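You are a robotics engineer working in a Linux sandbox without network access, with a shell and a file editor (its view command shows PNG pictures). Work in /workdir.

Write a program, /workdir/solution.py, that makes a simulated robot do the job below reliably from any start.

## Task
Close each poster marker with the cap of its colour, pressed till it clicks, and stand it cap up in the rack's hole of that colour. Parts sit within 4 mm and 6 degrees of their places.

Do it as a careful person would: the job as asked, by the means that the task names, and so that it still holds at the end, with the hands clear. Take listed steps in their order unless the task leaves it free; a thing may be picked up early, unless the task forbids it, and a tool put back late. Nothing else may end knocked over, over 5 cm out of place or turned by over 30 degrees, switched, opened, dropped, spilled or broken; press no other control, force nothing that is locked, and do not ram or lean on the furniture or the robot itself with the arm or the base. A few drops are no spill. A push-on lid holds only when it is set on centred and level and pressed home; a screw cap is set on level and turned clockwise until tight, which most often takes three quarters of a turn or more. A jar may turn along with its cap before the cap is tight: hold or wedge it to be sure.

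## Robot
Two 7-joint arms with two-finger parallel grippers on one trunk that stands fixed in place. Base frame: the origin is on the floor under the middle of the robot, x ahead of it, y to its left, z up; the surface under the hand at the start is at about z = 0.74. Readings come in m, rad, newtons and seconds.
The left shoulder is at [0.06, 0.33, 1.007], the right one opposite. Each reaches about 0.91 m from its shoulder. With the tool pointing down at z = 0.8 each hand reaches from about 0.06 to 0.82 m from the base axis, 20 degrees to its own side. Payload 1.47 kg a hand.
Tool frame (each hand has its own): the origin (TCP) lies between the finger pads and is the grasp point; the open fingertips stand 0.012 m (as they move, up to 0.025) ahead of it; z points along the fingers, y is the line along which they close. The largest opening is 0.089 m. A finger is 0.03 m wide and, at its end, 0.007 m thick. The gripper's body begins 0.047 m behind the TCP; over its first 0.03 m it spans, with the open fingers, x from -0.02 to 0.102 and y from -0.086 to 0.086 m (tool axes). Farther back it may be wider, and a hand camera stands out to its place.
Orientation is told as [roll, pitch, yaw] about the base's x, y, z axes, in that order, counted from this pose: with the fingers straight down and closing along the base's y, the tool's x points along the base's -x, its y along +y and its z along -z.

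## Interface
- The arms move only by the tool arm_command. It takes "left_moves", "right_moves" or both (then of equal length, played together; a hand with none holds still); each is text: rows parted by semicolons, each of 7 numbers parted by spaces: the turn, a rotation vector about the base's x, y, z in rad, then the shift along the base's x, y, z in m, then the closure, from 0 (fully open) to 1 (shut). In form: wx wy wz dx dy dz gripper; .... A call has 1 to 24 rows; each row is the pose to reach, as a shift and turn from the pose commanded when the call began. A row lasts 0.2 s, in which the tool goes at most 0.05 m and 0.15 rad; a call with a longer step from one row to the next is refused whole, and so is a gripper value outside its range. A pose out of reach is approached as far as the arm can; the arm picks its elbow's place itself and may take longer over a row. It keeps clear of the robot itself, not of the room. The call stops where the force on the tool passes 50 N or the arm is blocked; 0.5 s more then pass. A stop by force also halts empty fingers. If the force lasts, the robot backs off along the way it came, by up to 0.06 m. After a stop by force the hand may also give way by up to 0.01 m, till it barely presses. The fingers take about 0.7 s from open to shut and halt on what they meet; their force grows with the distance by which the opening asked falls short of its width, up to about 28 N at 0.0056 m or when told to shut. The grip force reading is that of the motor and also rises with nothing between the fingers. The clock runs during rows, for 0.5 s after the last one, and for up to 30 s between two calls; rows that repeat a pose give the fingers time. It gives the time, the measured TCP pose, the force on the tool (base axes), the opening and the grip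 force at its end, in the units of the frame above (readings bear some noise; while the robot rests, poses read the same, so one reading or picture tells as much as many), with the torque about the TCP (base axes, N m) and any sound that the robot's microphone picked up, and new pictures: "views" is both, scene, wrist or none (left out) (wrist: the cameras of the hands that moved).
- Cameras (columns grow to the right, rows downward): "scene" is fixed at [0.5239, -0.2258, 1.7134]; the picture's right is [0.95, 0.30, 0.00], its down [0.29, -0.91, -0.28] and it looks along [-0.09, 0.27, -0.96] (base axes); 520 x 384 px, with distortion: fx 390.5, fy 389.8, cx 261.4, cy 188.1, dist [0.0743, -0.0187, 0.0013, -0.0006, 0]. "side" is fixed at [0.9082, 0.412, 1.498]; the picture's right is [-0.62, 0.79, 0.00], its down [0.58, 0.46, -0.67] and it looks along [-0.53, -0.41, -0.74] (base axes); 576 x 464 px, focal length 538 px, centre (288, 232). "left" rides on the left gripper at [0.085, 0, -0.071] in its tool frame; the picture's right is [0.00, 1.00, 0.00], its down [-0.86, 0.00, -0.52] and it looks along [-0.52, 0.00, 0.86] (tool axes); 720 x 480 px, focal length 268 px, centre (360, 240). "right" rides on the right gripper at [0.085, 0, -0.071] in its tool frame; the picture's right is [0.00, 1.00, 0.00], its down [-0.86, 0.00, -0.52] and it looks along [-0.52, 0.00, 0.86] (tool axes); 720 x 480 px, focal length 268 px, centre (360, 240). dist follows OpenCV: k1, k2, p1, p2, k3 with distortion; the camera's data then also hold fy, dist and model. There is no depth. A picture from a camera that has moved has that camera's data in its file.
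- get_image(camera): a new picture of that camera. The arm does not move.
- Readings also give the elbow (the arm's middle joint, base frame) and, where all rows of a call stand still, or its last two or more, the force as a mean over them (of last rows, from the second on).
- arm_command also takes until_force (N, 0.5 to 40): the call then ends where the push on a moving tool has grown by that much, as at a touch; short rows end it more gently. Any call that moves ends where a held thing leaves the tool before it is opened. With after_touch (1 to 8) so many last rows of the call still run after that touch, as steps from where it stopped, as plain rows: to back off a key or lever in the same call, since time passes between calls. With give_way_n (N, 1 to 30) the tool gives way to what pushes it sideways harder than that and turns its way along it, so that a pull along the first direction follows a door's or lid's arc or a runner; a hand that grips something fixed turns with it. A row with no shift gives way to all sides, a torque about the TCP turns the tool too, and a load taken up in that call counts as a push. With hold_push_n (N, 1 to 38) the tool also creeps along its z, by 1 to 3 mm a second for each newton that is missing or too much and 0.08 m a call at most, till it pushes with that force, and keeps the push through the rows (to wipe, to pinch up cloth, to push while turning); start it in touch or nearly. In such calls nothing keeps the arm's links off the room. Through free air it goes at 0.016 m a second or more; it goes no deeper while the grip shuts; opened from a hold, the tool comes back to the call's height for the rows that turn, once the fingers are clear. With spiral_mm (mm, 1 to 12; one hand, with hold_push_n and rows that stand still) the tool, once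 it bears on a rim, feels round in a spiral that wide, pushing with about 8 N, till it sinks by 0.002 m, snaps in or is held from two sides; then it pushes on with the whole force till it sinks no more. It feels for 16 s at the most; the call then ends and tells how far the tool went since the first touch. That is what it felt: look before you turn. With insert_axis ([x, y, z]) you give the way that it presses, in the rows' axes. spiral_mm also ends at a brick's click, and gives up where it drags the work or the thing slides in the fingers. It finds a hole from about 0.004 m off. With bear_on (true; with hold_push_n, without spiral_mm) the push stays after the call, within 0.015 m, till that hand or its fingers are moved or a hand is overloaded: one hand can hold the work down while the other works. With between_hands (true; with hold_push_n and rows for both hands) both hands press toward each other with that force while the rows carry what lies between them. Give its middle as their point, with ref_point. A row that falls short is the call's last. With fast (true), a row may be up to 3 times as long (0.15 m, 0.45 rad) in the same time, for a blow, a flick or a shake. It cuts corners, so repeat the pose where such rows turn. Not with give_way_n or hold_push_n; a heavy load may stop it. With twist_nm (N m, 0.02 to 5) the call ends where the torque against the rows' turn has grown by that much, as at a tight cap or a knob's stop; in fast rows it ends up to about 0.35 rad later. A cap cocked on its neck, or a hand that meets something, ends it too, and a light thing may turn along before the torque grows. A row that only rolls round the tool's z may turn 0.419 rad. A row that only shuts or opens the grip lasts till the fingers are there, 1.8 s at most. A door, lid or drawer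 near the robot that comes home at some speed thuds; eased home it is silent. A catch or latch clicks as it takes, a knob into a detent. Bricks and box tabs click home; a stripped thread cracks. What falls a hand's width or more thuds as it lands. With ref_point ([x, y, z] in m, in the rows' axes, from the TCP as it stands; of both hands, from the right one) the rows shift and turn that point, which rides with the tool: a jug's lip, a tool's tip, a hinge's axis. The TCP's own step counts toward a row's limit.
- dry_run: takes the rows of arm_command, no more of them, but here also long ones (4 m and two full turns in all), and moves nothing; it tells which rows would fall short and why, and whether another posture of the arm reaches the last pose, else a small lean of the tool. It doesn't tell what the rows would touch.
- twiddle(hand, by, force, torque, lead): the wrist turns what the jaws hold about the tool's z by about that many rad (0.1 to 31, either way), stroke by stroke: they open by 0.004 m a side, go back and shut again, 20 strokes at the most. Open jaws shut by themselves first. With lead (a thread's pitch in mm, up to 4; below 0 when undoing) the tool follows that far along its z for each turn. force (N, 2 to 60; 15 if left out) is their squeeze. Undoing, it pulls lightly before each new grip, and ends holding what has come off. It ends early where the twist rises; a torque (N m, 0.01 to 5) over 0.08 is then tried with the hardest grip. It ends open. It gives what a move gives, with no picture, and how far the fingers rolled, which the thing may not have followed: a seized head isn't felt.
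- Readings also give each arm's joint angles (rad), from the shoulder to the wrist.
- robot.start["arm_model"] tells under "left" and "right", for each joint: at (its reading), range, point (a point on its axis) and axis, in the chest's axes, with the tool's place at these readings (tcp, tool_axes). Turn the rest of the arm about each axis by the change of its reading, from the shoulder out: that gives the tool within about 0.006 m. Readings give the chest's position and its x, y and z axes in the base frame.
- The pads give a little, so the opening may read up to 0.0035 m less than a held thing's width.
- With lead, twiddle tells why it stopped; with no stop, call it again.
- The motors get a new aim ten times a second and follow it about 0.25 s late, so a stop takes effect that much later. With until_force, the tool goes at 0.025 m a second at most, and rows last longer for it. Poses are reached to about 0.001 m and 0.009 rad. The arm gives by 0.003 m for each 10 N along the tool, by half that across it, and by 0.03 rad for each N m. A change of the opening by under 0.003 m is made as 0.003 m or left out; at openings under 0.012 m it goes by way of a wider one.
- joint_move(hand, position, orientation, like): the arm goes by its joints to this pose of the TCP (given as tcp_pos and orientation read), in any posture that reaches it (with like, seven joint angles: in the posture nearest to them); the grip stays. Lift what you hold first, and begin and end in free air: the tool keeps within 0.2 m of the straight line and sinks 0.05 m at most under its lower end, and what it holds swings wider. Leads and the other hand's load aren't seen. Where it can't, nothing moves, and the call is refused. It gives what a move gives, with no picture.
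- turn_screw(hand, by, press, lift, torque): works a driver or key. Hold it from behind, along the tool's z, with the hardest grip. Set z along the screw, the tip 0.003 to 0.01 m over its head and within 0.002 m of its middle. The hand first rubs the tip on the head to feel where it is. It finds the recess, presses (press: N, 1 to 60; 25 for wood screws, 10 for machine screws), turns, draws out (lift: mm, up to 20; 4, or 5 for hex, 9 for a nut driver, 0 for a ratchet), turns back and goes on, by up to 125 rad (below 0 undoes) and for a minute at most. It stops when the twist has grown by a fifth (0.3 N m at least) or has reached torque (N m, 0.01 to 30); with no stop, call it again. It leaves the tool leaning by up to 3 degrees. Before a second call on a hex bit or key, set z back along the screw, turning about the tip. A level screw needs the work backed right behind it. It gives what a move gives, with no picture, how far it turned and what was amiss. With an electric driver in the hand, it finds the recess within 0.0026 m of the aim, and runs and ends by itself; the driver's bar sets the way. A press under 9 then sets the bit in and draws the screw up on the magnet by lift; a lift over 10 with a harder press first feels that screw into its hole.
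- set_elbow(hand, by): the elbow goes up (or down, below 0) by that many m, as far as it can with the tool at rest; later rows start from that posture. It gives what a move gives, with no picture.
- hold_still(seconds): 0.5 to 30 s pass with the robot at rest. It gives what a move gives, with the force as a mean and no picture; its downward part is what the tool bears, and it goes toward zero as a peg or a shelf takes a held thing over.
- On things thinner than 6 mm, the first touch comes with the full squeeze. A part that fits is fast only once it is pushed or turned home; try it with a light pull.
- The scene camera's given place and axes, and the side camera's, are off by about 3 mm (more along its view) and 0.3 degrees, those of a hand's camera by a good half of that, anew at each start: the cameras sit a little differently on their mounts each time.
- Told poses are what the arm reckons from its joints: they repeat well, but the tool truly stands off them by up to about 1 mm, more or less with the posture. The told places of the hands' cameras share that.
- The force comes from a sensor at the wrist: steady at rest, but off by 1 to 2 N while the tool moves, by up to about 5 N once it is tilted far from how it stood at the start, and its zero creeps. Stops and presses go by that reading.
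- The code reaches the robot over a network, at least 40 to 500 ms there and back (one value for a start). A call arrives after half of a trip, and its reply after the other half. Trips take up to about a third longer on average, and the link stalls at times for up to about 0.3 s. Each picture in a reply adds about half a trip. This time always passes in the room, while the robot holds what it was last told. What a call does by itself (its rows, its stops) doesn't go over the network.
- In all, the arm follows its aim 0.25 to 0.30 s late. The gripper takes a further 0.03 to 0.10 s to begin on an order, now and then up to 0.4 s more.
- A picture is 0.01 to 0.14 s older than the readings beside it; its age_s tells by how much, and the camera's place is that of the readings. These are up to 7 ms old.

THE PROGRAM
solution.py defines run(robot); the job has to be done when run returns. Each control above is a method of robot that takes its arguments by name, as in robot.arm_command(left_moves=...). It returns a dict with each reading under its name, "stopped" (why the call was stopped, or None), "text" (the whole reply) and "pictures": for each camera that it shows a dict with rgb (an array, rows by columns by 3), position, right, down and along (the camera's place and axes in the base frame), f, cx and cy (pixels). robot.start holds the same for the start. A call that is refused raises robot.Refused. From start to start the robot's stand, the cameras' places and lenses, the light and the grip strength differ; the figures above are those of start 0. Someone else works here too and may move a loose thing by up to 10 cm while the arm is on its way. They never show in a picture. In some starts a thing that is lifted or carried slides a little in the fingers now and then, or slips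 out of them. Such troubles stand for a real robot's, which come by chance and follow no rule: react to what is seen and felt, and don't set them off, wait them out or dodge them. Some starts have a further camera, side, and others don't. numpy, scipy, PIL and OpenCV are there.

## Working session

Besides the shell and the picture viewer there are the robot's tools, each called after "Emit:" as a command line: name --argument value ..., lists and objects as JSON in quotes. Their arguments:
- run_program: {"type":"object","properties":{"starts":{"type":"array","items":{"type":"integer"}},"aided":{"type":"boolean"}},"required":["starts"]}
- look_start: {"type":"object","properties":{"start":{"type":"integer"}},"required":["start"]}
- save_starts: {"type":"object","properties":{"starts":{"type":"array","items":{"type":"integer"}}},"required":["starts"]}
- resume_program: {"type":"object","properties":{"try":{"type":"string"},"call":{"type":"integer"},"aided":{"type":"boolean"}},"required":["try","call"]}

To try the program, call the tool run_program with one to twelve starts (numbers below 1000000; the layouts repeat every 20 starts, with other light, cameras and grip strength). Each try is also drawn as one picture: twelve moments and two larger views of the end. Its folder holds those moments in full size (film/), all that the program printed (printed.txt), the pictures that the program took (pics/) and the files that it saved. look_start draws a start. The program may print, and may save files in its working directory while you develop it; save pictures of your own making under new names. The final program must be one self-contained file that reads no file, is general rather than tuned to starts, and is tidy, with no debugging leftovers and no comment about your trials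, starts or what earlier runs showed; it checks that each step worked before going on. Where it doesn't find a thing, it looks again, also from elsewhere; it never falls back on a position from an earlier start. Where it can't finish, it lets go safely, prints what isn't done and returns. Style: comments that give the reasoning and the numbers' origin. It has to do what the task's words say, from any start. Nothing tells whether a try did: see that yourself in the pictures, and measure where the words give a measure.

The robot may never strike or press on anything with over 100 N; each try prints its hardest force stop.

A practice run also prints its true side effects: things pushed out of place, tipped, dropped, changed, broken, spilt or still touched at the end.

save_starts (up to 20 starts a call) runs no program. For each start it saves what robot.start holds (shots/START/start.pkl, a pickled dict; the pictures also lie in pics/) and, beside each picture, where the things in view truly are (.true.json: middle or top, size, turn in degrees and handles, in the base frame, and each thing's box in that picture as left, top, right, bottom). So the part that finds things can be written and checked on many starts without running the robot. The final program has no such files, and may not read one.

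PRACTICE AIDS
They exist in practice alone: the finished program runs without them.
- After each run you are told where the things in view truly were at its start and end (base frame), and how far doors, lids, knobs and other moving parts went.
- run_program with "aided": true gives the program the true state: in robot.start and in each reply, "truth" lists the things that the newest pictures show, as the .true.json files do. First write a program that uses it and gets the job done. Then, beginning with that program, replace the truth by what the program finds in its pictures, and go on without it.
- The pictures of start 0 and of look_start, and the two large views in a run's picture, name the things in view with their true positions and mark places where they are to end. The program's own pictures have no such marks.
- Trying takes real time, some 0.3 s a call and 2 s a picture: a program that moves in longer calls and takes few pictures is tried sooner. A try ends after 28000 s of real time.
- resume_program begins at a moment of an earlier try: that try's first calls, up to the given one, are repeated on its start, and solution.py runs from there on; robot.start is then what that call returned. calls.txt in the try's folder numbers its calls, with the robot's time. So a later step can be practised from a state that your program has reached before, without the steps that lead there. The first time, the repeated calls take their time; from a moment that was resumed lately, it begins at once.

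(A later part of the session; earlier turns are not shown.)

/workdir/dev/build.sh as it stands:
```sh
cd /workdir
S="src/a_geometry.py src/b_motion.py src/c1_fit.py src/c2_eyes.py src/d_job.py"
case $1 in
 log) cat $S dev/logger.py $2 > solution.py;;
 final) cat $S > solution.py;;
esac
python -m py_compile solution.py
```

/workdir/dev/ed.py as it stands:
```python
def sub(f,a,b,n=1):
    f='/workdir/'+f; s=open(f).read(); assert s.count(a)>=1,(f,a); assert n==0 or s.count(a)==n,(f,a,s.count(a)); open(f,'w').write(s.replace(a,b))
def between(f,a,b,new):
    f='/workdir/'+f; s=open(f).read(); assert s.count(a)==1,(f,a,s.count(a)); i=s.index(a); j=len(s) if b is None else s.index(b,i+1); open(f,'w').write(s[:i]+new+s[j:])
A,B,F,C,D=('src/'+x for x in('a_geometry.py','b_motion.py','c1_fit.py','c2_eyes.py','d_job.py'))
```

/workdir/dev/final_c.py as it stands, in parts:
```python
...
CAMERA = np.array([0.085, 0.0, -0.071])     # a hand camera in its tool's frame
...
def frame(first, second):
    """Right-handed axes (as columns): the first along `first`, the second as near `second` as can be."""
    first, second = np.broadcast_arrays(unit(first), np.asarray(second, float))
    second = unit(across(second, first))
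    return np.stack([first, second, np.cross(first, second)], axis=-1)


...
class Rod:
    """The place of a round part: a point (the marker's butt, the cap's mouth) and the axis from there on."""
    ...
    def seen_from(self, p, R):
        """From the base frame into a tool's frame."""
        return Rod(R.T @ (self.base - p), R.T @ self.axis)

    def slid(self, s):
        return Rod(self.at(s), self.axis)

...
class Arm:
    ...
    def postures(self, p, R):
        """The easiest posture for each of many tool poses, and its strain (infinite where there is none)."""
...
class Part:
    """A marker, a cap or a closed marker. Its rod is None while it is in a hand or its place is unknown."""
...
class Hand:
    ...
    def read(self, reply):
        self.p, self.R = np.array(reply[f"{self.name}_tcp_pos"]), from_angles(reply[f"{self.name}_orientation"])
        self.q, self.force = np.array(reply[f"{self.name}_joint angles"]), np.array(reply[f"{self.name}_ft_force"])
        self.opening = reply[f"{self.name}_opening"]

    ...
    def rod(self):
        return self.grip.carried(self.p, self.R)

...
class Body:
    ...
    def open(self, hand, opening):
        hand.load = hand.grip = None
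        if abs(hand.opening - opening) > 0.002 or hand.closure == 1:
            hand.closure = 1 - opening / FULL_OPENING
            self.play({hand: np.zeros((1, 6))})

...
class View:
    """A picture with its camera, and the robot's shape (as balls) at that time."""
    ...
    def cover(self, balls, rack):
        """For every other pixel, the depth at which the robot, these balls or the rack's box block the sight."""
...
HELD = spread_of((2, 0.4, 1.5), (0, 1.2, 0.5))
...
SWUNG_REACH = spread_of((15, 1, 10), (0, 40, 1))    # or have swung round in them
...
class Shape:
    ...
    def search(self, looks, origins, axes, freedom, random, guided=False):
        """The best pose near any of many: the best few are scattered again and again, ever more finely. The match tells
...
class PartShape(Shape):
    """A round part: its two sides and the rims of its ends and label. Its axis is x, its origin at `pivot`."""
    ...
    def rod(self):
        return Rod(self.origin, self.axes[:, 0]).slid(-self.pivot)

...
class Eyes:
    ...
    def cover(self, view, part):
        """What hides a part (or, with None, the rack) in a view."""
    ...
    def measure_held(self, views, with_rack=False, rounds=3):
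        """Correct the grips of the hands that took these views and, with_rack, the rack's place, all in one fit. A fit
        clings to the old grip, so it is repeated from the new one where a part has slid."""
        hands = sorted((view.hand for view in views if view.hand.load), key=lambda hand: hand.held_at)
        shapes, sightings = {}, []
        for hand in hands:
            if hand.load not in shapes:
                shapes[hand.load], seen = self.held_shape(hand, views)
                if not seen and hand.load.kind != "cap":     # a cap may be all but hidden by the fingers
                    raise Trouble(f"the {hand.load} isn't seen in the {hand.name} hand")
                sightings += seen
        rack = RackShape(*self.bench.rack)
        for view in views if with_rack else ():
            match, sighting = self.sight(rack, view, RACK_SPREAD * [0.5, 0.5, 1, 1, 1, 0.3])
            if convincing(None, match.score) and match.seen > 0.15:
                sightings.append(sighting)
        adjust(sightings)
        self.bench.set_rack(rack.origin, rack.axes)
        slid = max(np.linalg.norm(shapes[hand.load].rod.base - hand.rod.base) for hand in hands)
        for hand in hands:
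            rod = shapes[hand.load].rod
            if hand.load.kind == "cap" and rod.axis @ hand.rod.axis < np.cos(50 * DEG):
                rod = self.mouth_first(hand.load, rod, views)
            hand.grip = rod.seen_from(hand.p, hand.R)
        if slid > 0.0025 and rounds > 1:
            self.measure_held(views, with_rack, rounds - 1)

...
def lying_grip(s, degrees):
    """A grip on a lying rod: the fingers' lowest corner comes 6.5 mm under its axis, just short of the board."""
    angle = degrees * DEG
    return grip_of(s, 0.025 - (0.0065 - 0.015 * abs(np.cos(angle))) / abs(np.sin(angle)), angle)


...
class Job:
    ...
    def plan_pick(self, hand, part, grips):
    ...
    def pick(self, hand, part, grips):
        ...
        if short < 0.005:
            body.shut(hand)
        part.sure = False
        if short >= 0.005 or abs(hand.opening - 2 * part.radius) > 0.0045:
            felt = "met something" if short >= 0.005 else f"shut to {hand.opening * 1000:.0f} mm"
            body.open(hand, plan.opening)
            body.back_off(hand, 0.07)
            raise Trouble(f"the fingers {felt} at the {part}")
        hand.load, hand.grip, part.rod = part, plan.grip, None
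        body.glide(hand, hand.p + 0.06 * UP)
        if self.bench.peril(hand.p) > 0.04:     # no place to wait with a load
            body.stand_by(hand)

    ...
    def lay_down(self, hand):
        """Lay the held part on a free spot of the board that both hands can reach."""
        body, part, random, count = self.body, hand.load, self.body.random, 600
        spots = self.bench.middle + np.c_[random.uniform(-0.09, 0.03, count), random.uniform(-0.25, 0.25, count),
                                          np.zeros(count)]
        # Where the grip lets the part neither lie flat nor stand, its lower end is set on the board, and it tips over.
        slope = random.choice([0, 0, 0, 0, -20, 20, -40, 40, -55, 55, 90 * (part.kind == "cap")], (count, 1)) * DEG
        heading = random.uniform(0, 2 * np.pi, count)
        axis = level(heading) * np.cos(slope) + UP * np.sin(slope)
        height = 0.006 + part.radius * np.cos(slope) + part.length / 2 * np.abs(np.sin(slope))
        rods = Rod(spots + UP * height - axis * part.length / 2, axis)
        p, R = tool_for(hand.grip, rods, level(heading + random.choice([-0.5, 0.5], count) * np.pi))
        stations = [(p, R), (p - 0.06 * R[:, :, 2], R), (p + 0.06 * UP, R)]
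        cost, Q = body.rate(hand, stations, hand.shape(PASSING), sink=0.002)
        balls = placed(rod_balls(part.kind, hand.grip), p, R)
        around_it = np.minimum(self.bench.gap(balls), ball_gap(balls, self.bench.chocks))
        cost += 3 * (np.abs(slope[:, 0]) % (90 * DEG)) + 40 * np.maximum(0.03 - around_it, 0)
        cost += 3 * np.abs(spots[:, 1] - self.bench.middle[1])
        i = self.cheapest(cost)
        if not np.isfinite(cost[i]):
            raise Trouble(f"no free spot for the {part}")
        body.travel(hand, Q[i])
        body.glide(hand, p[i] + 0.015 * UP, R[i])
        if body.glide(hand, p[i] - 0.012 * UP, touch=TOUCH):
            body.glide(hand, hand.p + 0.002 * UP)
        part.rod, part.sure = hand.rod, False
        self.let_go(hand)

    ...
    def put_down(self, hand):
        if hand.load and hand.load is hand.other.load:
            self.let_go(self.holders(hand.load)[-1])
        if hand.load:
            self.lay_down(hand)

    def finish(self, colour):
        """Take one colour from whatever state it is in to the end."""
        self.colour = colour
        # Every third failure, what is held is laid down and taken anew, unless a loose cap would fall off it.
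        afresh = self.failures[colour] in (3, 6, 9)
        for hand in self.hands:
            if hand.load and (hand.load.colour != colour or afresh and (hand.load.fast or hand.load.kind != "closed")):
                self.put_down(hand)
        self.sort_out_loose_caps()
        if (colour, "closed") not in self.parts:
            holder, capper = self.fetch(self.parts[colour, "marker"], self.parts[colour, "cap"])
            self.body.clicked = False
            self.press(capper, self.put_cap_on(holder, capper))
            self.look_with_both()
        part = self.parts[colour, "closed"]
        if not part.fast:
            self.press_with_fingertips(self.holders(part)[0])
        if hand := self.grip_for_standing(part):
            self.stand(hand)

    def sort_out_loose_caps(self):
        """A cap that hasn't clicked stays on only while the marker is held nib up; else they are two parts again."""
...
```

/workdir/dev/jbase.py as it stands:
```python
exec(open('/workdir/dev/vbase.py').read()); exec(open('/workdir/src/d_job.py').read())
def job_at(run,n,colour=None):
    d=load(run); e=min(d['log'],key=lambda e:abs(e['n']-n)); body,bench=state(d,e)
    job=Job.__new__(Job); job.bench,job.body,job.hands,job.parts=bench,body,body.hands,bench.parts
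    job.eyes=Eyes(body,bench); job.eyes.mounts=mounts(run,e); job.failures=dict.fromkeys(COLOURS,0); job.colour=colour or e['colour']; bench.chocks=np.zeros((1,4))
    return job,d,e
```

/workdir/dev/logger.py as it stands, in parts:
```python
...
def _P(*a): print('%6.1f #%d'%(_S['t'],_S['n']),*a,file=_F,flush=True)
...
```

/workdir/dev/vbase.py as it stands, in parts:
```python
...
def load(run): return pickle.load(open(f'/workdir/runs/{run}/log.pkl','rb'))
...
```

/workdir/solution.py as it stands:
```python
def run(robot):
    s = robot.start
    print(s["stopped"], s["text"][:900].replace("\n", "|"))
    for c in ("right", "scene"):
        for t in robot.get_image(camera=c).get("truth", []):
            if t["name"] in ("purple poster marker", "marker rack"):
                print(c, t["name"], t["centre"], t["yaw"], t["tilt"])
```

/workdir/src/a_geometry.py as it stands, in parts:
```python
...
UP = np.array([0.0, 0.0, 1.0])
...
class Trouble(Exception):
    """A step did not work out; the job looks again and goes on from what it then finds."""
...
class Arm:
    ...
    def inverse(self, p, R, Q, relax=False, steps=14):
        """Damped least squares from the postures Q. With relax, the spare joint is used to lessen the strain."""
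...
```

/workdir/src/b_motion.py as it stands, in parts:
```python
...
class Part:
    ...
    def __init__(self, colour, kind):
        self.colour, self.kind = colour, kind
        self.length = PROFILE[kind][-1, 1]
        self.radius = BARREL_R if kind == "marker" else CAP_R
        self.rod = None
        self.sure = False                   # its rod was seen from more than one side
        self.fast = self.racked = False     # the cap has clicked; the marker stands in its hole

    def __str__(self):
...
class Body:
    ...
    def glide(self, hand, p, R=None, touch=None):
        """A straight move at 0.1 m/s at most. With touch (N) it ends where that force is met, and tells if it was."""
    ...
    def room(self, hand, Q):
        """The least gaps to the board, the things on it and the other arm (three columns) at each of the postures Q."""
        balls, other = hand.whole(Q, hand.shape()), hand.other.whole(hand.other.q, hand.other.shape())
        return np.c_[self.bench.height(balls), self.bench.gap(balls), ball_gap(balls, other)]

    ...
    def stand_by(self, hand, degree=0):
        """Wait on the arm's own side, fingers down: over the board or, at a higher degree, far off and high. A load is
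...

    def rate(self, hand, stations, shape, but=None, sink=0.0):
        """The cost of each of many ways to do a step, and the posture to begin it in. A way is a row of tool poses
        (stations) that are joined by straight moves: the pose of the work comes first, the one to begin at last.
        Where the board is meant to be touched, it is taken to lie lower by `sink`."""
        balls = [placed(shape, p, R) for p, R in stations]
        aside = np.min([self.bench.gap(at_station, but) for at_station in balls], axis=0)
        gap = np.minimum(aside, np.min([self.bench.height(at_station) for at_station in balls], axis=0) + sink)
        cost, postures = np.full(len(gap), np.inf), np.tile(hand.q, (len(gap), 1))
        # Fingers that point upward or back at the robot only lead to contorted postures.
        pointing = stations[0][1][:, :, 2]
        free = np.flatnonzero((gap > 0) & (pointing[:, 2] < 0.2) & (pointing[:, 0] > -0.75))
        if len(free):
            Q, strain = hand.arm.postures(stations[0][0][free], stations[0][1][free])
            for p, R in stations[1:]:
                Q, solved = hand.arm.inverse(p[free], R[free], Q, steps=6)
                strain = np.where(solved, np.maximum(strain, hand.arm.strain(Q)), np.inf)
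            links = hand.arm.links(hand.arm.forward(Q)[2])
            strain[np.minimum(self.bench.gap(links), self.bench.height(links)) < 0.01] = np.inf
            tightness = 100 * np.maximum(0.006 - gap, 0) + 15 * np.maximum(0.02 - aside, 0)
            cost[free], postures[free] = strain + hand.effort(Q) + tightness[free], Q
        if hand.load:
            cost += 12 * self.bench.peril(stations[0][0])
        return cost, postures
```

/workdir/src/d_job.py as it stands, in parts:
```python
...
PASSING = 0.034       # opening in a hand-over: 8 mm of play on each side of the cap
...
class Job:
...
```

Emit:
resume_program --try "030_start2001" --call 508 --aided true

```text
start 2001: the program ran to its end; ended at 747 s after 2 calls; force stops 0; side effects: poster purple is still touched; poster purple/cap is still touched; picture: runs/031_start2001/film.png
truly, at the start (base frame, m): red poster marker middle [0.644, -0.369, 0.757], turned 90.0 degrees; orange poster marker middle [0.644, 0.106, 0.757], turned 90.0 degrees; yellow poster marker middle [0.644, -0.269, 0.757], turned 90.0 degrees; green poster marker middle [0.644, 0.198, 0.757], turned 90.0 degrees; blue poster marker middle [0.644, 0.06, 0.757], turned 90.0 degrees; purple poster marker middle [0.626, -0.319, 0.757], turned 90.0 degrees; black poster marker middle [0.626, 0.152, 0.757], turned 90.0 degrees; red poster marker cap middle [0.59, -0.064, 0.766], turned 90.0 degrees; orange poster marker cap middle [0.645, -0.172, 0.766], turned 90.0 degrees; yellow poster marker cap middle [0.645, -0.028, 0.766], turned 90.0 degrees; green poster marker cap middle [0.59, -0.136, 0.766], turned 90.0 degrees; blue poster marker cap middle [0.59, -0.208, 0.766], turned 90.0 degrees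; purple poster marker cap middle [0.59, 0.008, 0.766], turned 90.0 degrees; black poster marker cap middle [0.645, -0.1, 0.766], turned 90.0 degrees
truly, at the end (base frame, m): red poster marker middle [0.784, 0.014, 0.825], turned 175.0 degrees; orange poster marker middle [0.785, -0.023, 0.825], turned 53.0 degrees; yellow poster marker middle [0.785, -0.062, 0.825], turned 170.0 degrees; green poster marker middle [0.785, -0.1, 0.825], turned 19.0 degrees; blue poster marker middle [0.785, -0.138, 0.825], turned 29.0 degrees; purple poster marker middle [0.695, -0.046, 0.857], turned -58.0 degrees; black poster marker middle [0.626, 0.151, 0.757], turned 90.0 degrees; red poster marker cap middle [0.784, 0.014, 0.882], turned 45.0 degrees; orange poster marker cap middle [0.785, -0.023, 0.882], turned -1.0 degrees; yellow poster marker cap middle [0.785, -0.062, 0.882], turned 134.0 degrees; green poster marker cap middle [0.785, -0.1, 0.882], turned -129.0 degrees; blue poster marker cap middle [0.785, -0.138, 0.882], turned 85.0 degrees; purple poster marker cap middle [0.652, 0.102, 0.818], turned 165.0 degrees; black poster marker cap middle [0.645, -0.1, 0.766], turned 90.0 degrees; marker work board middle [0.69, -0.1, 0.746], turned -90.0 degrees; marker rack middle [0.778, -0.1, 0.772], turned -90.0 degrees
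None time: 746.9|left_tcp_pos: [0.6502, 0.0963, 0.8385]|left_orientation: [0.0, 0.005, -1.831]|left_ft_force: [-0.3, 0.6, -1.0]|left_moment: [-0.1, -0.05, -0.01]|left_opening: 0.0178|left_grip_force: 28.1|left_joint angles: [0.49, 0.695, -0.15, 1.435, 0.106, 1.019, 1.63]|left_elbow: [0.2641, 0.23, 1.1989]|right_tcp_pos: [0.6593, -0.0601, 0.9032]|right_orientation: [0.058, 1.173, -2.707]|right_ft_force: [0.8, 1.6, -0.4]|right_moment: [-0.08, -0.04, -0.16]|right_opening: 0.0157|right_grip_force: 28.0|right_joint angles: [0.56, 0.593, -0.12, 2.189, 0.075, -0.806, 0.019]|right_elbow: [0.2391, -0.2251, 1.2208]|chest position: [0.0001, 0.0001, 1.007]|chest axes: [[1.0, 0.0, 0.0], [0.0, 1.0, 0.0], [0.0, 0.0, 1.0]]
right purple poster marker [0.695, -0.046, 0.857] -58.0 37
right marker rack [0.778, -0.1, 0.772] -90.0 0
scene purple poster marker [0.695, -0.046, 0.857] -58.0 37
scene marker rack [0.778, -0.1, 0.772] -90.0 0
```

```bash
cd /workdir && cp dev/final_c.py solution.py; cat > dev/t_swung.py <<'EOF'
exec(open('/workdir/dev/jbase.py').read())
import json
job,d,e=job_at('029_start1161',400); body,eyes=job.body,job.eyes
for h in body.hands: h.load=h.grip=None
def posed(n,cam):
    f='/workdir/runs/030_start2001/pics/%d_%s.'%(n,cam); pic=json.load(open(f+'json')); pic['rgb']=cv2.imread(f+'png')[...,::-1]
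    h=next(h for h in body.hands if h.name==cam)
    C=np.array([pic[k] for k in('right','down','along')]).T; T=np.array([[0,1,0],[-.856,0,-.517],[-.517,0,.856]]).T
    h.R=Rotation.from_matrix(C@T.T).as_matrix(); h.p=np.array(pic['position'])-h.R@CAMERA; h.q=h.arm.postures(h.p[None],h.R[None])[0][0]; h.opening=.016
    return pic
pl,pr=posed(566,'left'),posed(567,'right'); L,R=body.hands
for p in job.parts.values():
    if not p.racked: p.rod=None
part=job.parts['purple','marker']=Part('purple','marker'); R.load,R.grip=part,lying_grip(.055,90)
views=[View('left',pl,body.hands),View('right',pr,body.hands)]
if __name__=='__main__':
    print(R.p,R.R[:,2])
    shape=PartShape(part,R.rod,R.held_at,R.R[:,1],HELD); shape.sheen,shape.hiding=.7,.25
    look=(views[1],eyes.cover(views[1],part)); rnd=eyes.random
    for k in range(5):
        n=6000; s=rnd.uniform(0,part.length,n); ang=rnd.uniform(-np.pi,np.pi,n)
        ax=np.c_[np.sin(ang),0*ang,-np.cos(ang)]; at=np.c_[rnd.uniform(-.012,.012,n),0*s,rnd.uniform(0,.025,n)]
        o=R.p+(at+ax*(shape.pivot-s)[:,None])@R.R.T; axes=frame(ax@R.R.T,R.R[:,1])
        t=time.process_time(); m=shape.search([look],o,axes,SWUNG_REACH,rnd); rod=Rod(m.origin,m.axes[:,0]).slid(-shape.pivot); g=rod.seen_from(R.p,R.R)
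        print('%.2f/%.2f ang %.0f at %.0f'%(m.score,m.seen,np.degrees(np.arctan2(g.axis[0],-g.axis[2])),1e3*(np.array([0,0,.018])-g.base)@g.axis),'butt',rod.base*1e3,'t %.1f'%(time.process_time()-t))
EOF
python3 dev/t_swung.py
```

```text
[ 0.66 -0.08  0.84] [ 0.93  0.16 -0.32]
0.75/0.95 ang 41 at 71 butt [708.31 -64.27 768.54] t 0.1
0.67/0.95 ang 42 at 46 butt [695.37 -70.28 789.99] t 0.1
0.69/0.97 ang 42 at 41 butt [694.02 -70.96 794.19] t 0.1
0.73/0.98 ang 41 at 49 butt [697.5  -69.05 787.35] t 0.1
0.67/0.95 ang 41 at 45 butt [695.19 -70.43 790.62] t 0.1
```

```bash
cd /workdir && grep -l "isn't seen" runs/02[2-9]*/printed.txt runs/030*/printed.txt | tr '\n' ' '; python3 - <<'EOF'
exec(open('/workdir/dev/ed.py').read())
sub(B,'''        self.fast = self.racked = False     # the cap has clicked; the marker stands in its hole
''','''        self.astray = False                 # it is held, but neither camera finds it in the fingers
        self.fast = self.racked = False     # the cap has clicked; the marker stands in its hole
''')
sub(C,'''                    raise Trouble(f"the {hand.load} isn't seen''','''                    hand.load.astray |= len(views) > 1
                    raise Trouble(f"the {hand.load} isn't seen''')
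sub(B,'''    def rate(self, hand, stations''','''    def rise(self, hand, height):
        """Go straight up to a height over the board, if the arm can, once the other one has made way."""
        self.stand_by(hand.other)
        p = np.maximum(hand.p, [*hand.p[:2], self.bench.floor + height])
        Q, solved = hand.arm.inverse(p[None], hand.R[None], hand.q[None])
        if solved[0] and self.room(hand, np.linspace(hand.q, Q[0], 5)[1:]).min() > 0:
            self.glide(hand, p)

    def rate(self, hand, stations''')
sub(D,'''        """Lay the held part on a free spot of the board that both hands can reach."""
        body, part, random, count = self.body, hand.load, self.body.random, 600
''','''        """Lay the held part on a free spot of the board that both hands can reach. A marker that is astray may stick
        out further than is thought, by most of its length, so it is carried that much higher and lowered by touch."""
        body, part, random, count = self.body, hand.load, self.body.random, 600
        doubt = 0.09 * part.astray
        if doubt:
            body.rise(hand, 0.09 + doubt)
''')
sub(D,'''(p - 0.06 * R[:, :, 2], R), (p + 0.06 * UP, R)]
        cost, Q = body.rate(hand, stations, hand.shape(PASSING)''','''(p - 0.06 * R[:, :, 2], R), (p + (0.06 + doubt) * UP, R)]
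        cost, Q = body.rate(hand, stations, hand.shape(PASSING)''')
sub(D,'''        body.glide(hand, p[i] + 0.015 * UP, R[i])
''','''        body.glide(hand, p[i] + (0.015 + doubt) * UP, R[i])
''')
sub(D,'''        hand.load, hand.grip, part.rod = part, plan.grip, None
''','''        hand.load, hand.grip, part.rod, part.astray = part, plan.grip, None, False
''')
between(D,'''        # Every third failure, what is held''','''        self.sort_out_loose_caps()
        if (colour, "closed") not in''','''        # What is held is laid down and taken anew if it is astray, and at every third failure; but not if a loose cap
        # would fall off it.
        for hand in self.hands:
            if part := hand.load:
                afresh = (part.astray or self.failures[colour] in (3, 6, 9)) and (part.fast or part.kind != "closed")
                if afresh or part.colour != colour:
                    self.put_down(hand)
''')
open('/workdir/dev/x_swung.py','w').write('''
# dev: take some markers in another grip than the program believes
_pick0=Job.pick; _X={'done':set(),'k':0}
def _pick1(self,hand,part,grips):
    if part.kind=='marker' and part.colour not in _X['done']:
        _X['done'].add(part.colour); _X['k']+=1
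        wrong={1:(0.092,60),3:(0.055,50),5:(0.085,55),6:(0.030,130)}.get(_X['k'])
        if wrong and np.isfinite(self.plan_pick(hand,part,[(lying_grip(*wrong),0.)]).cost):
            _pick0(self,hand,part,[(lying_grip(*wrong),0.)]); _P('   FAKED',wrong); hand.grip=lying_grip(0.055,100 if wrong[1]<90 else 80); return
    _pick0(self,hand,part,grips)
Job.pick=_pick1
''')
EOF
awk 'length>120' src/*.py; sh dev/build.sh log dev/x_swung.py
```

```text
runs/030_start2001/printed.txt 
```

Emit:
run_program --starts '[2001,2307,3102]' --aided true

```text
start 2001: the program ran to its end; ended at 898 s after 618 calls; force stops 0; side effects: none; picture: runs/032_start2001/film.png
truly, at the start (base frame, m): red poster marker middle [0.644, -0.369, 0.757], turned 90.0 degrees; orange poster marker middle [0.644, 0.106, 0.757], turned 90.0 degrees; yellow poster marker middle [0.644, -0.269, 0.757], turned 90.0 degrees; green poster marker middle [0.644, 0.198, 0.757], turned 90.0 degrees; blue poster marker middle [0.644, 0.06, 0.757], turned 90.0 degrees; purple poster marker middle [0.626, -0.319, 0.757], turned 90.0 degrees; black poster marker middle [0.626, 0.152, 0.757], turned 90.0 degrees; red poster marker cap middle [0.59, -0.064, 0.766], turned 90.0 degrees; orange poster marker cap middle [0.645, -0.172, 0.766], turned 90.0 degrees; yellow poster marker cap middle [0.645, -0.028, 0.766], turned 90.0 degrees; green poster marker cap middle [0.59, -0.136, 0.766], turned 90.0 degrees; blue poster marker cap middle [0.59, -0.208, 0.766], turned 90.0 degrees; purple poster marker cap middle [0.59, 0.008, 0.766], turned 90.0 degrees; black poster marker cap middle [0.645, -0.1, 0.766], turned 90.0 degrees
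truly, at the end (base frame, m): red poster marker middle [0.784, 0.014, 0.825], turned 172.0 degrees; orange poster marker middle [0.785, -0.024, 0.825], turned 40.0 degrees; yellow poster marker middle [0.783, -0.062, 0.825], turned 171.0 degrees; green poster marker middle [0.785, -0.1, 0.825], turned 9.0 degrees; blue poster marker middle [0.785, -0.139, 0.825], turned 29.0 degrees; purple poster marker middle [0.784, -0.177, 0.825], turned 2.0 degrees; black poster marker middle [0.784, -0.214, 0.825], turned -139.0 degrees; red poster marker cap middle [0.784, 0.014, 0.882], turned 45.0 degrees; orange poster marker cap middle [0.785, -0.024, 0.882], turned -148.0 degrees; yellow poster marker cap middle [0.783, -0.062, 0.882], turned 135.0 degrees; green poster marker cap middle [0.785, -0.1, 0.882], turned -26.0 degrees; blue poster marker cap middle [0.785, -0.139, 0.882], turned -20.0 degrees; purple poster marker cap middle [0.784, -0.177, 0.882], turned 124.0 degrees; black poster marker cap middle [0.784, -0.214, 0.882], turned -15.0 degrees
Setback: the orange cap slipped out of the fingers.
All markers are closed and stand in the rack.

start 2307: the program ran to its end; ended at 978 s after 587 calls; force stops 0; side effects: none; picture: runs/032_start2307/film.png
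truly, at the start (base frame, m): red poster marker middle [0.544, -0.269, 0.757], turned 90.0 degrees; orange poster marker middle [0.544, 0.206, 0.757], turned 90.0 degrees; yellow poster marker middle [0.544, -0.169, 0.757], turned 90.0 degrees; green poster marker middle [0.544, 0.298, 0.757], turned 90.0 degrees; blue poster marker middle [0.544, 0.16, 0.757], turned 90.0 degrees; purple poster marker middle [0.526, -0.219, 0.757], turned 90.0 degrees; black poster marker middle [0.526, 0.252, 0.757], turned 90.0 degrees; red poster marker cap middle [0.49, 0.036, 0.766], turned 90.0 degrees; orange poster marker cap middle [0.545, -0.072, 0.766], turned 90.0 degrees; yellow poster marker cap middle [0.545, 0.072, 0.766], turned 90.0 degrees; green poster marker cap middle [0.49, -0.036, 0.766], turned 90.0 degrees; blue poster marker cap middle [0.49, -0.108, 0.766], turned 90.0 degrees; purple poster marker cap middle [0.49, 0.108, 0.766], turned 90.0 degrees; black poster marker cap middle [0.545, 0.0, 0.766], turned 90.0 degrees; marker work board middle [0.59, 0.0, 0.746], turned -90.0 degrees; marker rack middle [0.678, 0.0, 0.772], turned -90.0 degrees
truly, at the end (base frame, m): red poster marker middle [0.685, 0.115, 0.825], turned 40.0 degrees; orange poster marker middle [0.685, 0.077, 0.825], turned -12.0 degrees; yellow poster marker middle [0.685, 0.039, 0.825], turned 54.0 degrees; green poster marker middle [0.685, 0.001, 0.825], turned 160.0 degrees; blue poster marker middle [0.684, -0.037, 0.825], turned -106.0 degrees; purple poster marker middle [0.684, -0.075, 0.825], turned 10.0 degrees; black poster marker middle [0.685, -0.113, 0.825], turned -118.0 degrees; red poster marker cap middle [0.685, 0.115, 0.882], turned 5.0 degrees; orange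 poster marker cap middle [0.685, 0.077, 0.882], turned 30.0 degrees; yellow poster marker cap middle [0.685, 0.039, 0.882], turned 5.0 degrees; green poster marker cap middle [0.685, 0.001, 0.882], turned -151.0 degrees; blue poster marker cap middle [0.684, -0.037, 0.882], turned -84.0 degrees; purple poster marker cap middle [0.684, -0.075, 0.882], turned 120.0 degrees; black poster marker cap middle [0.685, -0.113, 0.882], turned 95.0 degrees
Setback: the left arm fell short: out of reach.
Setback: the green marker isn't seen in the left hand.
All markers are closed and stand in the rack.

start 3102: the program ran to its end; ended at 1242 s after 698 calls; force stops 0; side effects: none; picture: runs/032_start3102/film.png
truly, at the start (base frame, m): red poster marker middle [0.644, -0.169, 0.757], turned 90.0 degrees; orange poster marker middle [0.644, 0.306, 0.757], turned 90.0 degrees; yellow poster marker middle [0.644, -0.069, 0.757], turned 90.0 degrees; green poster marker middle [0.644, 0.398, 0.757], turned 90.0 degrees; blue poster marker middle [0.644, 0.26, 0.757], turned 90.0 degrees; purple poster marker middle [0.626, -0.119, 0.757], turned 90.0 degrees; black poster marker middle [0.626, 0.352, 0.757], turned 90.0 degrees; red poster marker cap middle [0.59, 0.136, 0.766], turned 90.0 degrees; orange poster marker cap middle [0.645, 0.028, 0.766], turned 90.0 degrees; yellow poster marker cap middle [0.645, 0.172, 0.766], turned 90.0 degrees; green poster marker cap middle [0.59, 0.064, 0.766], turned 90.0 degrees; blue poster marker cap middle [0.59, -0.008, 0.766], turned 90.0 degrees; purple poster marker cap middle [0.59, 0.208, 0.766], turned 90.0 degrees; black poster marker cap middle [0.645, 0.1, 0.766], turned 90.0 degrees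; marker work board middle [0.69, 0.1, 0.746], turned -90.0 degrees; marker rack middle [0.778, 0.1, 0.772], turned -90.0 degrees
truly, at the end (base frame, m): red poster marker middle [0.784, 0.213, 0.825], turned 127.0 degrees; orange poster marker middle [0.784, 0.175, 0.825], turned -2.0 degrees; yellow poster marker middle [0.784, 0.138, 0.825], turned 99.0 degrees; green poster marker middle [0.784, 0.1, 0.825], turned -2.0 degrees; blue poster marker middle [0.784, 0.062, 0.825], turned -12.0 degrees; purple poster marker middle [0.785, 0.024, 0.825], turned -41.0 degrees; black poster marker middle [0.785, -0.013, 0.825], turned 146.0 degrees; red poster marker cap middle [0.784, 0.213, 0.882], turned 95.0 degrees; orange poster marker cap middle [0.784, 0.175, 0.882], turned 72.0 degrees; yellow poster marker cap middle [0.784, 0.138, 0.882], turned -147.0 degrees; green poster marker cap middle [0.784, 0.1, 0.882], turned 116.0 degrees; blue poster marker cap middle [0.784, 0.062, 0.882], turned 44.0 degrees; purple poster marker cap middle [0.785, 0.024, 0.882], turned 160.0 degrees; black poster marker cap middle [0.785, -0.013, 0.882], turned 86.0 degrees
Setback: the left arm fell short: out of reach.
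Setback: no free way for the right arm.
Setback: the black marker isn't seen in the left hand.
Setback: the fingers shut to 21 mm at the orange marker.
All markers are closed and stand in the rack.
```

```bash
cd /workdir; ls; ls dev; md5sum solution.py dev/final_*.py; wc -l src/*.py
```

```text
__pycache__
a.png
all.txt
b.png
dev
pics
runs
shots
solution.py
src
start0
base.py
build.sh
crop.py
cstat.py
e1.py
e2.py
e3.py
e4.py
e5.py
e6.py
e7.py
e8.py
ed.py
fake.py
final_b.py
final_c.py
jbase.py
kin.py
logger.py
mont.py
n.sh
rect.py
res.sh
show.py
stat2.py
stub.py
t_amb.py
t_blk.py
t_cam.py
t_dim.py
t_ev.py
t_geo.py
t_held.py
t_loc.py
t_meet.py
t_mouth.py
t_peril.py
t_ref.py
t_show.py
t_slide.py
t_st.py
t_stand.py
t_start.py
t_state.py
t_stuck.py
t_swung.py
t_up.py
t_wrap.py
vbase.py
x_drag.py
x_drop.py
x_rare.py
x_resume.py
x_swung.py
b1d169c41c95fa6e233bb10eb8ea3cce  solution.py
c410533c58e78353803a228046d994c7  dev/final_b.py
b8414575ca8ab2300641c2d1fa4113ab  dev/final_c.py
   286 src/a_geometry.py
   294 src/b_motion.py
   358 src/c1_fit.py
   387 src/c2_eyes.py
   611 src/d_job.py
  1936 total
```

```bash
cd /workdir; grep -E "TROUBLE|SHORT|FAKED|MOVED" runs/032_start*/notes.txt | cut -c1-200
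```

```text
runs/032_start2001/notes.txt: 164.1 #108 TROUBLE the orange cap slipped out of the fingers
runs/032_start2307/notes.txt:  88.7 #45    FAKED (0.092, 60)
runs/032_start2307/notes.txt:  99.0 #50 TROUBLE the left arm fell short: out of reach
runs/032_start2307/notes.txt: 110.8 #58 TROUBLE the green marker isn't seen in the left hand
runs/032_start3102/notes.txt:  96.7 #46    FAKED (0.092, 60)
runs/032_start3102/notes.txt: 104.8 #50    MOVED yellow poster marker cap [0.645, 0.172, 0.766] -> [0.641, 0.125, 0.758] 148.0 89
runs/032_start3102/notes.txt: 106.5 #51    MOVED yellow poster marker cap [0.641, 0.125, 0.758] -> [0.661, 0.069, 0.758] -56.0 90
runs/032_start3102/notes.txt: 107.8 #52    MOVED yellow poster marker cap [0.661, 0.069, 0.758] -> [0.66, 0.073, 0.758] -58.0 90
runs/032_start3102/notes.txt: 107.8 #52 TROUBLE the left arm fell short: out of reach
runs/032_start3102/notes.txt: 114.9 #55 TROUBLE no free way for the right arm
runs/032_start3102/notes.txt: 120.7 #57    MOVED yellow poster marker cap [0.658, 0.074, 0.758] -> [0.663, 0.051, 0.758] 133.0 90
runs/032_start3102/notes.txt: 124.2 #61 TROUBLE the black marker isn't seen in the left hand
runs/032_start3102/notes.txt: 142.7 #68    MOVED yellow poster marker cap [0.662, 0.052, 0.758] -> [0.661, 0.046, 0.758] 131.0 90
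runs/032_start3102/notes.txt: 919.8 #518 TROUBLE the fingers shut to 21 mm at the orange marker
```

```bash
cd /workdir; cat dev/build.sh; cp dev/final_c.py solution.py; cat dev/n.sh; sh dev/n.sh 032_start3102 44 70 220
```

```text
cd /workdir
S="src/a_geometry.py src/b_motion.py src/c1_fit.py src/c2_eyes.py src/d_job.py"
case $1 in
 log) cat $S dev/logger.py $2 > solution.py;;
 final) cat $S > solution.py;;
esac
python -m py_compile solution.py
# n.sh run from to [width]: condensed notes
grep -v -E " F [0-9-]|route|stand_by|bring_together|together|put_cap_on|press " /workdir/runs/$1/notes.txt | awk -v a=$2 -v b=$3 '{n=substr($2,2)+0} n>=a&&n<=b' | sed 's/array//g; s/  */ /g; s/poster marker//g' | cut -d' ' -f2- | sed 's/^[0-9.]* #/#/' | cut -c1-${4:-190} | uniq
#46 picked at 96.1 ang 60 open 0.0161 q [ 0.131 0.515 -0.185 1.536 0.099 1.103 -2.169]
#46 FAKED (0.092, 60)
#50 MOVED yellow  cap [0.645, 0.172, 0.766] -> [0.641, 0.125, 0.758] 148.0 89
#51 MOVED yellow  cap [0.641, 0.125, 0.758] -> [0.661, 0.069, 0.758] -56.0 90
#52 MOVED yellow  cap [0.661, 0.069, 0.758] -> [0.66, 0.073, 0.758] -58.0 90
#52 TROUBLE the left arm fell short: out of reach
#52 finish black
#55 TROUBLE no free way for the right arm
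#55 finish black
#57 MOVED yellow  cap [0.658, 0.074, 0.758] -> [0.663, 0.051, 0.758] 133.0 90
#61 <measure_held> [N2 0.64/0.21] [F2 0.66/0.21] [F2 0.61/0.21] lca 0.52/0.17 rca 0.77/0.38 [N2 0.10/0.71] [F2 0.23/0.67] [F2 0.26/0.82] lma 0.17/0.85 rma 0.22/0.74
#61 TROUBLE the black marker isn't seen in the left hand
#61 finish black
#61 lay_down left
#68 MOVED yellow  cap [0.662, 0.052, 0.758] -> [0.661, 0.046, 0.758] 131.0 90
#69 lay_down right
```

```bash
cd /workdir; cat src/a_geometry.py src/b_motion.py src/c1_fit.py src/c2_eyes.py src/d_job.py > /tmp/cur.py; diff dev/final_c.py /tmp/cur.py | head -120; cat dev/x_swung.py
```

```text
299a300
>         self.astray = False                 # it is held, but neither camera finds it in the fingers
548a550,557
>     def rise(self, hand, height):
>         """Go straight up to a height over the board, if the arm can, once the other one has made way."""
>         self.stand_by(hand.other)
>         p = np.maximum(hand.p, [*hand.p[:2], self.bench.floor + height])
>         Q, solved = hand.arm.inverse(p[None], hand.R[None], hand.q[None])
>         if solved[0] and self.room(hand, np.linspace(hand.q, Q[0], 5)[1:]).min() > 0:
>             self.glide(hand, p)
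> 
1277a1287
>                     hand.load.astray |= len(views) > 1
1427c1437
<         hand.load, hand.grip, part.rod = part, plan.grip, None
---
>         hand.load, hand.grip, part.rod, part.astray = part, plan.grip, None, False
1485c1495,1496
<         """Lay the held part on a free spot of the board that both hands can reach."""
---
>         """Lay the held part on a free spot of the board that both hands can reach. A marker that is astray may stick
>         out further than is thought, by most of its length, so it is carried that much higher and lowered by touch."""
1486a1498,1500
>         doubt = 0.09 * part.astray
>         if doubt:
>             body.rise(hand, 0.09 + doubt)
1496c1510
<         stations = [(p, R), (p - 0.06 * R[:, :, 2], R), (p + 0.06 * UP, R)]
---
>         stations = [(p, R), (p - 0.06 * R[:, :, 2], R), (p + (0.06 + doubt) * UP, R)]
1506c1520
<         body.glide(hand, p[i] + 0.015 * UP, R[i])
---
>         body.glide(hand, p[i] + (0.015 + doubt) * UP, R[i])
1836,1837c1850,1851
<         # Every third failure, what is held is laid down and taken anew, unless a loose cap would fall off it.
<         afresh = self.failures[colour] in (3, 6, 9)
---
>         # What is held is laid down and taken anew if it is astray, and at every third failure; but not if a loose cap
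>         # would fall off it.
1839,1840c1853,1856
<             if hand.load and (hand.load.colour != colour or afresh and (hand.load.fast or hand.load.kind != "closed")):
<                 self.put_down(hand)
---
>             if part := hand.load:
>                 afresh = (part.astray or self.failures[colour] in (3, 6, 9)) and (part.fast or part.kind != "closed")
>                 if afresh or part.colour != colour:
>                     self.put_down(hand)

# dev: take some markers in another grip than the program believes
_pick0=Job.pick; _X={'done':set(),'k':0}
def _pick1(self,hand,part,grips):
    if part.kind=='marker' and part.colour not in _X['done']:
        _X['done'].add(part.colour); _X['k']+=1
        wrong={1:(0.092,60),3:(0.055,50),5:(0.085,55),6:(0.030,130)}.get(_X['k'])
        if wrong and np.isfinite(self.plan_pick(hand,part,[(lying_grip(*wrong),0.)]).cost):
            _pick0(self,hand,part,[(lying_grip(*wrong),0.)]); _P('   FAKED',wrong); hand.grip=lying_grip(0.055,100 if wrong[1]<90 else 80); return
    _pick0(self,hand,part,grips)
Job.pick=_pick1
```

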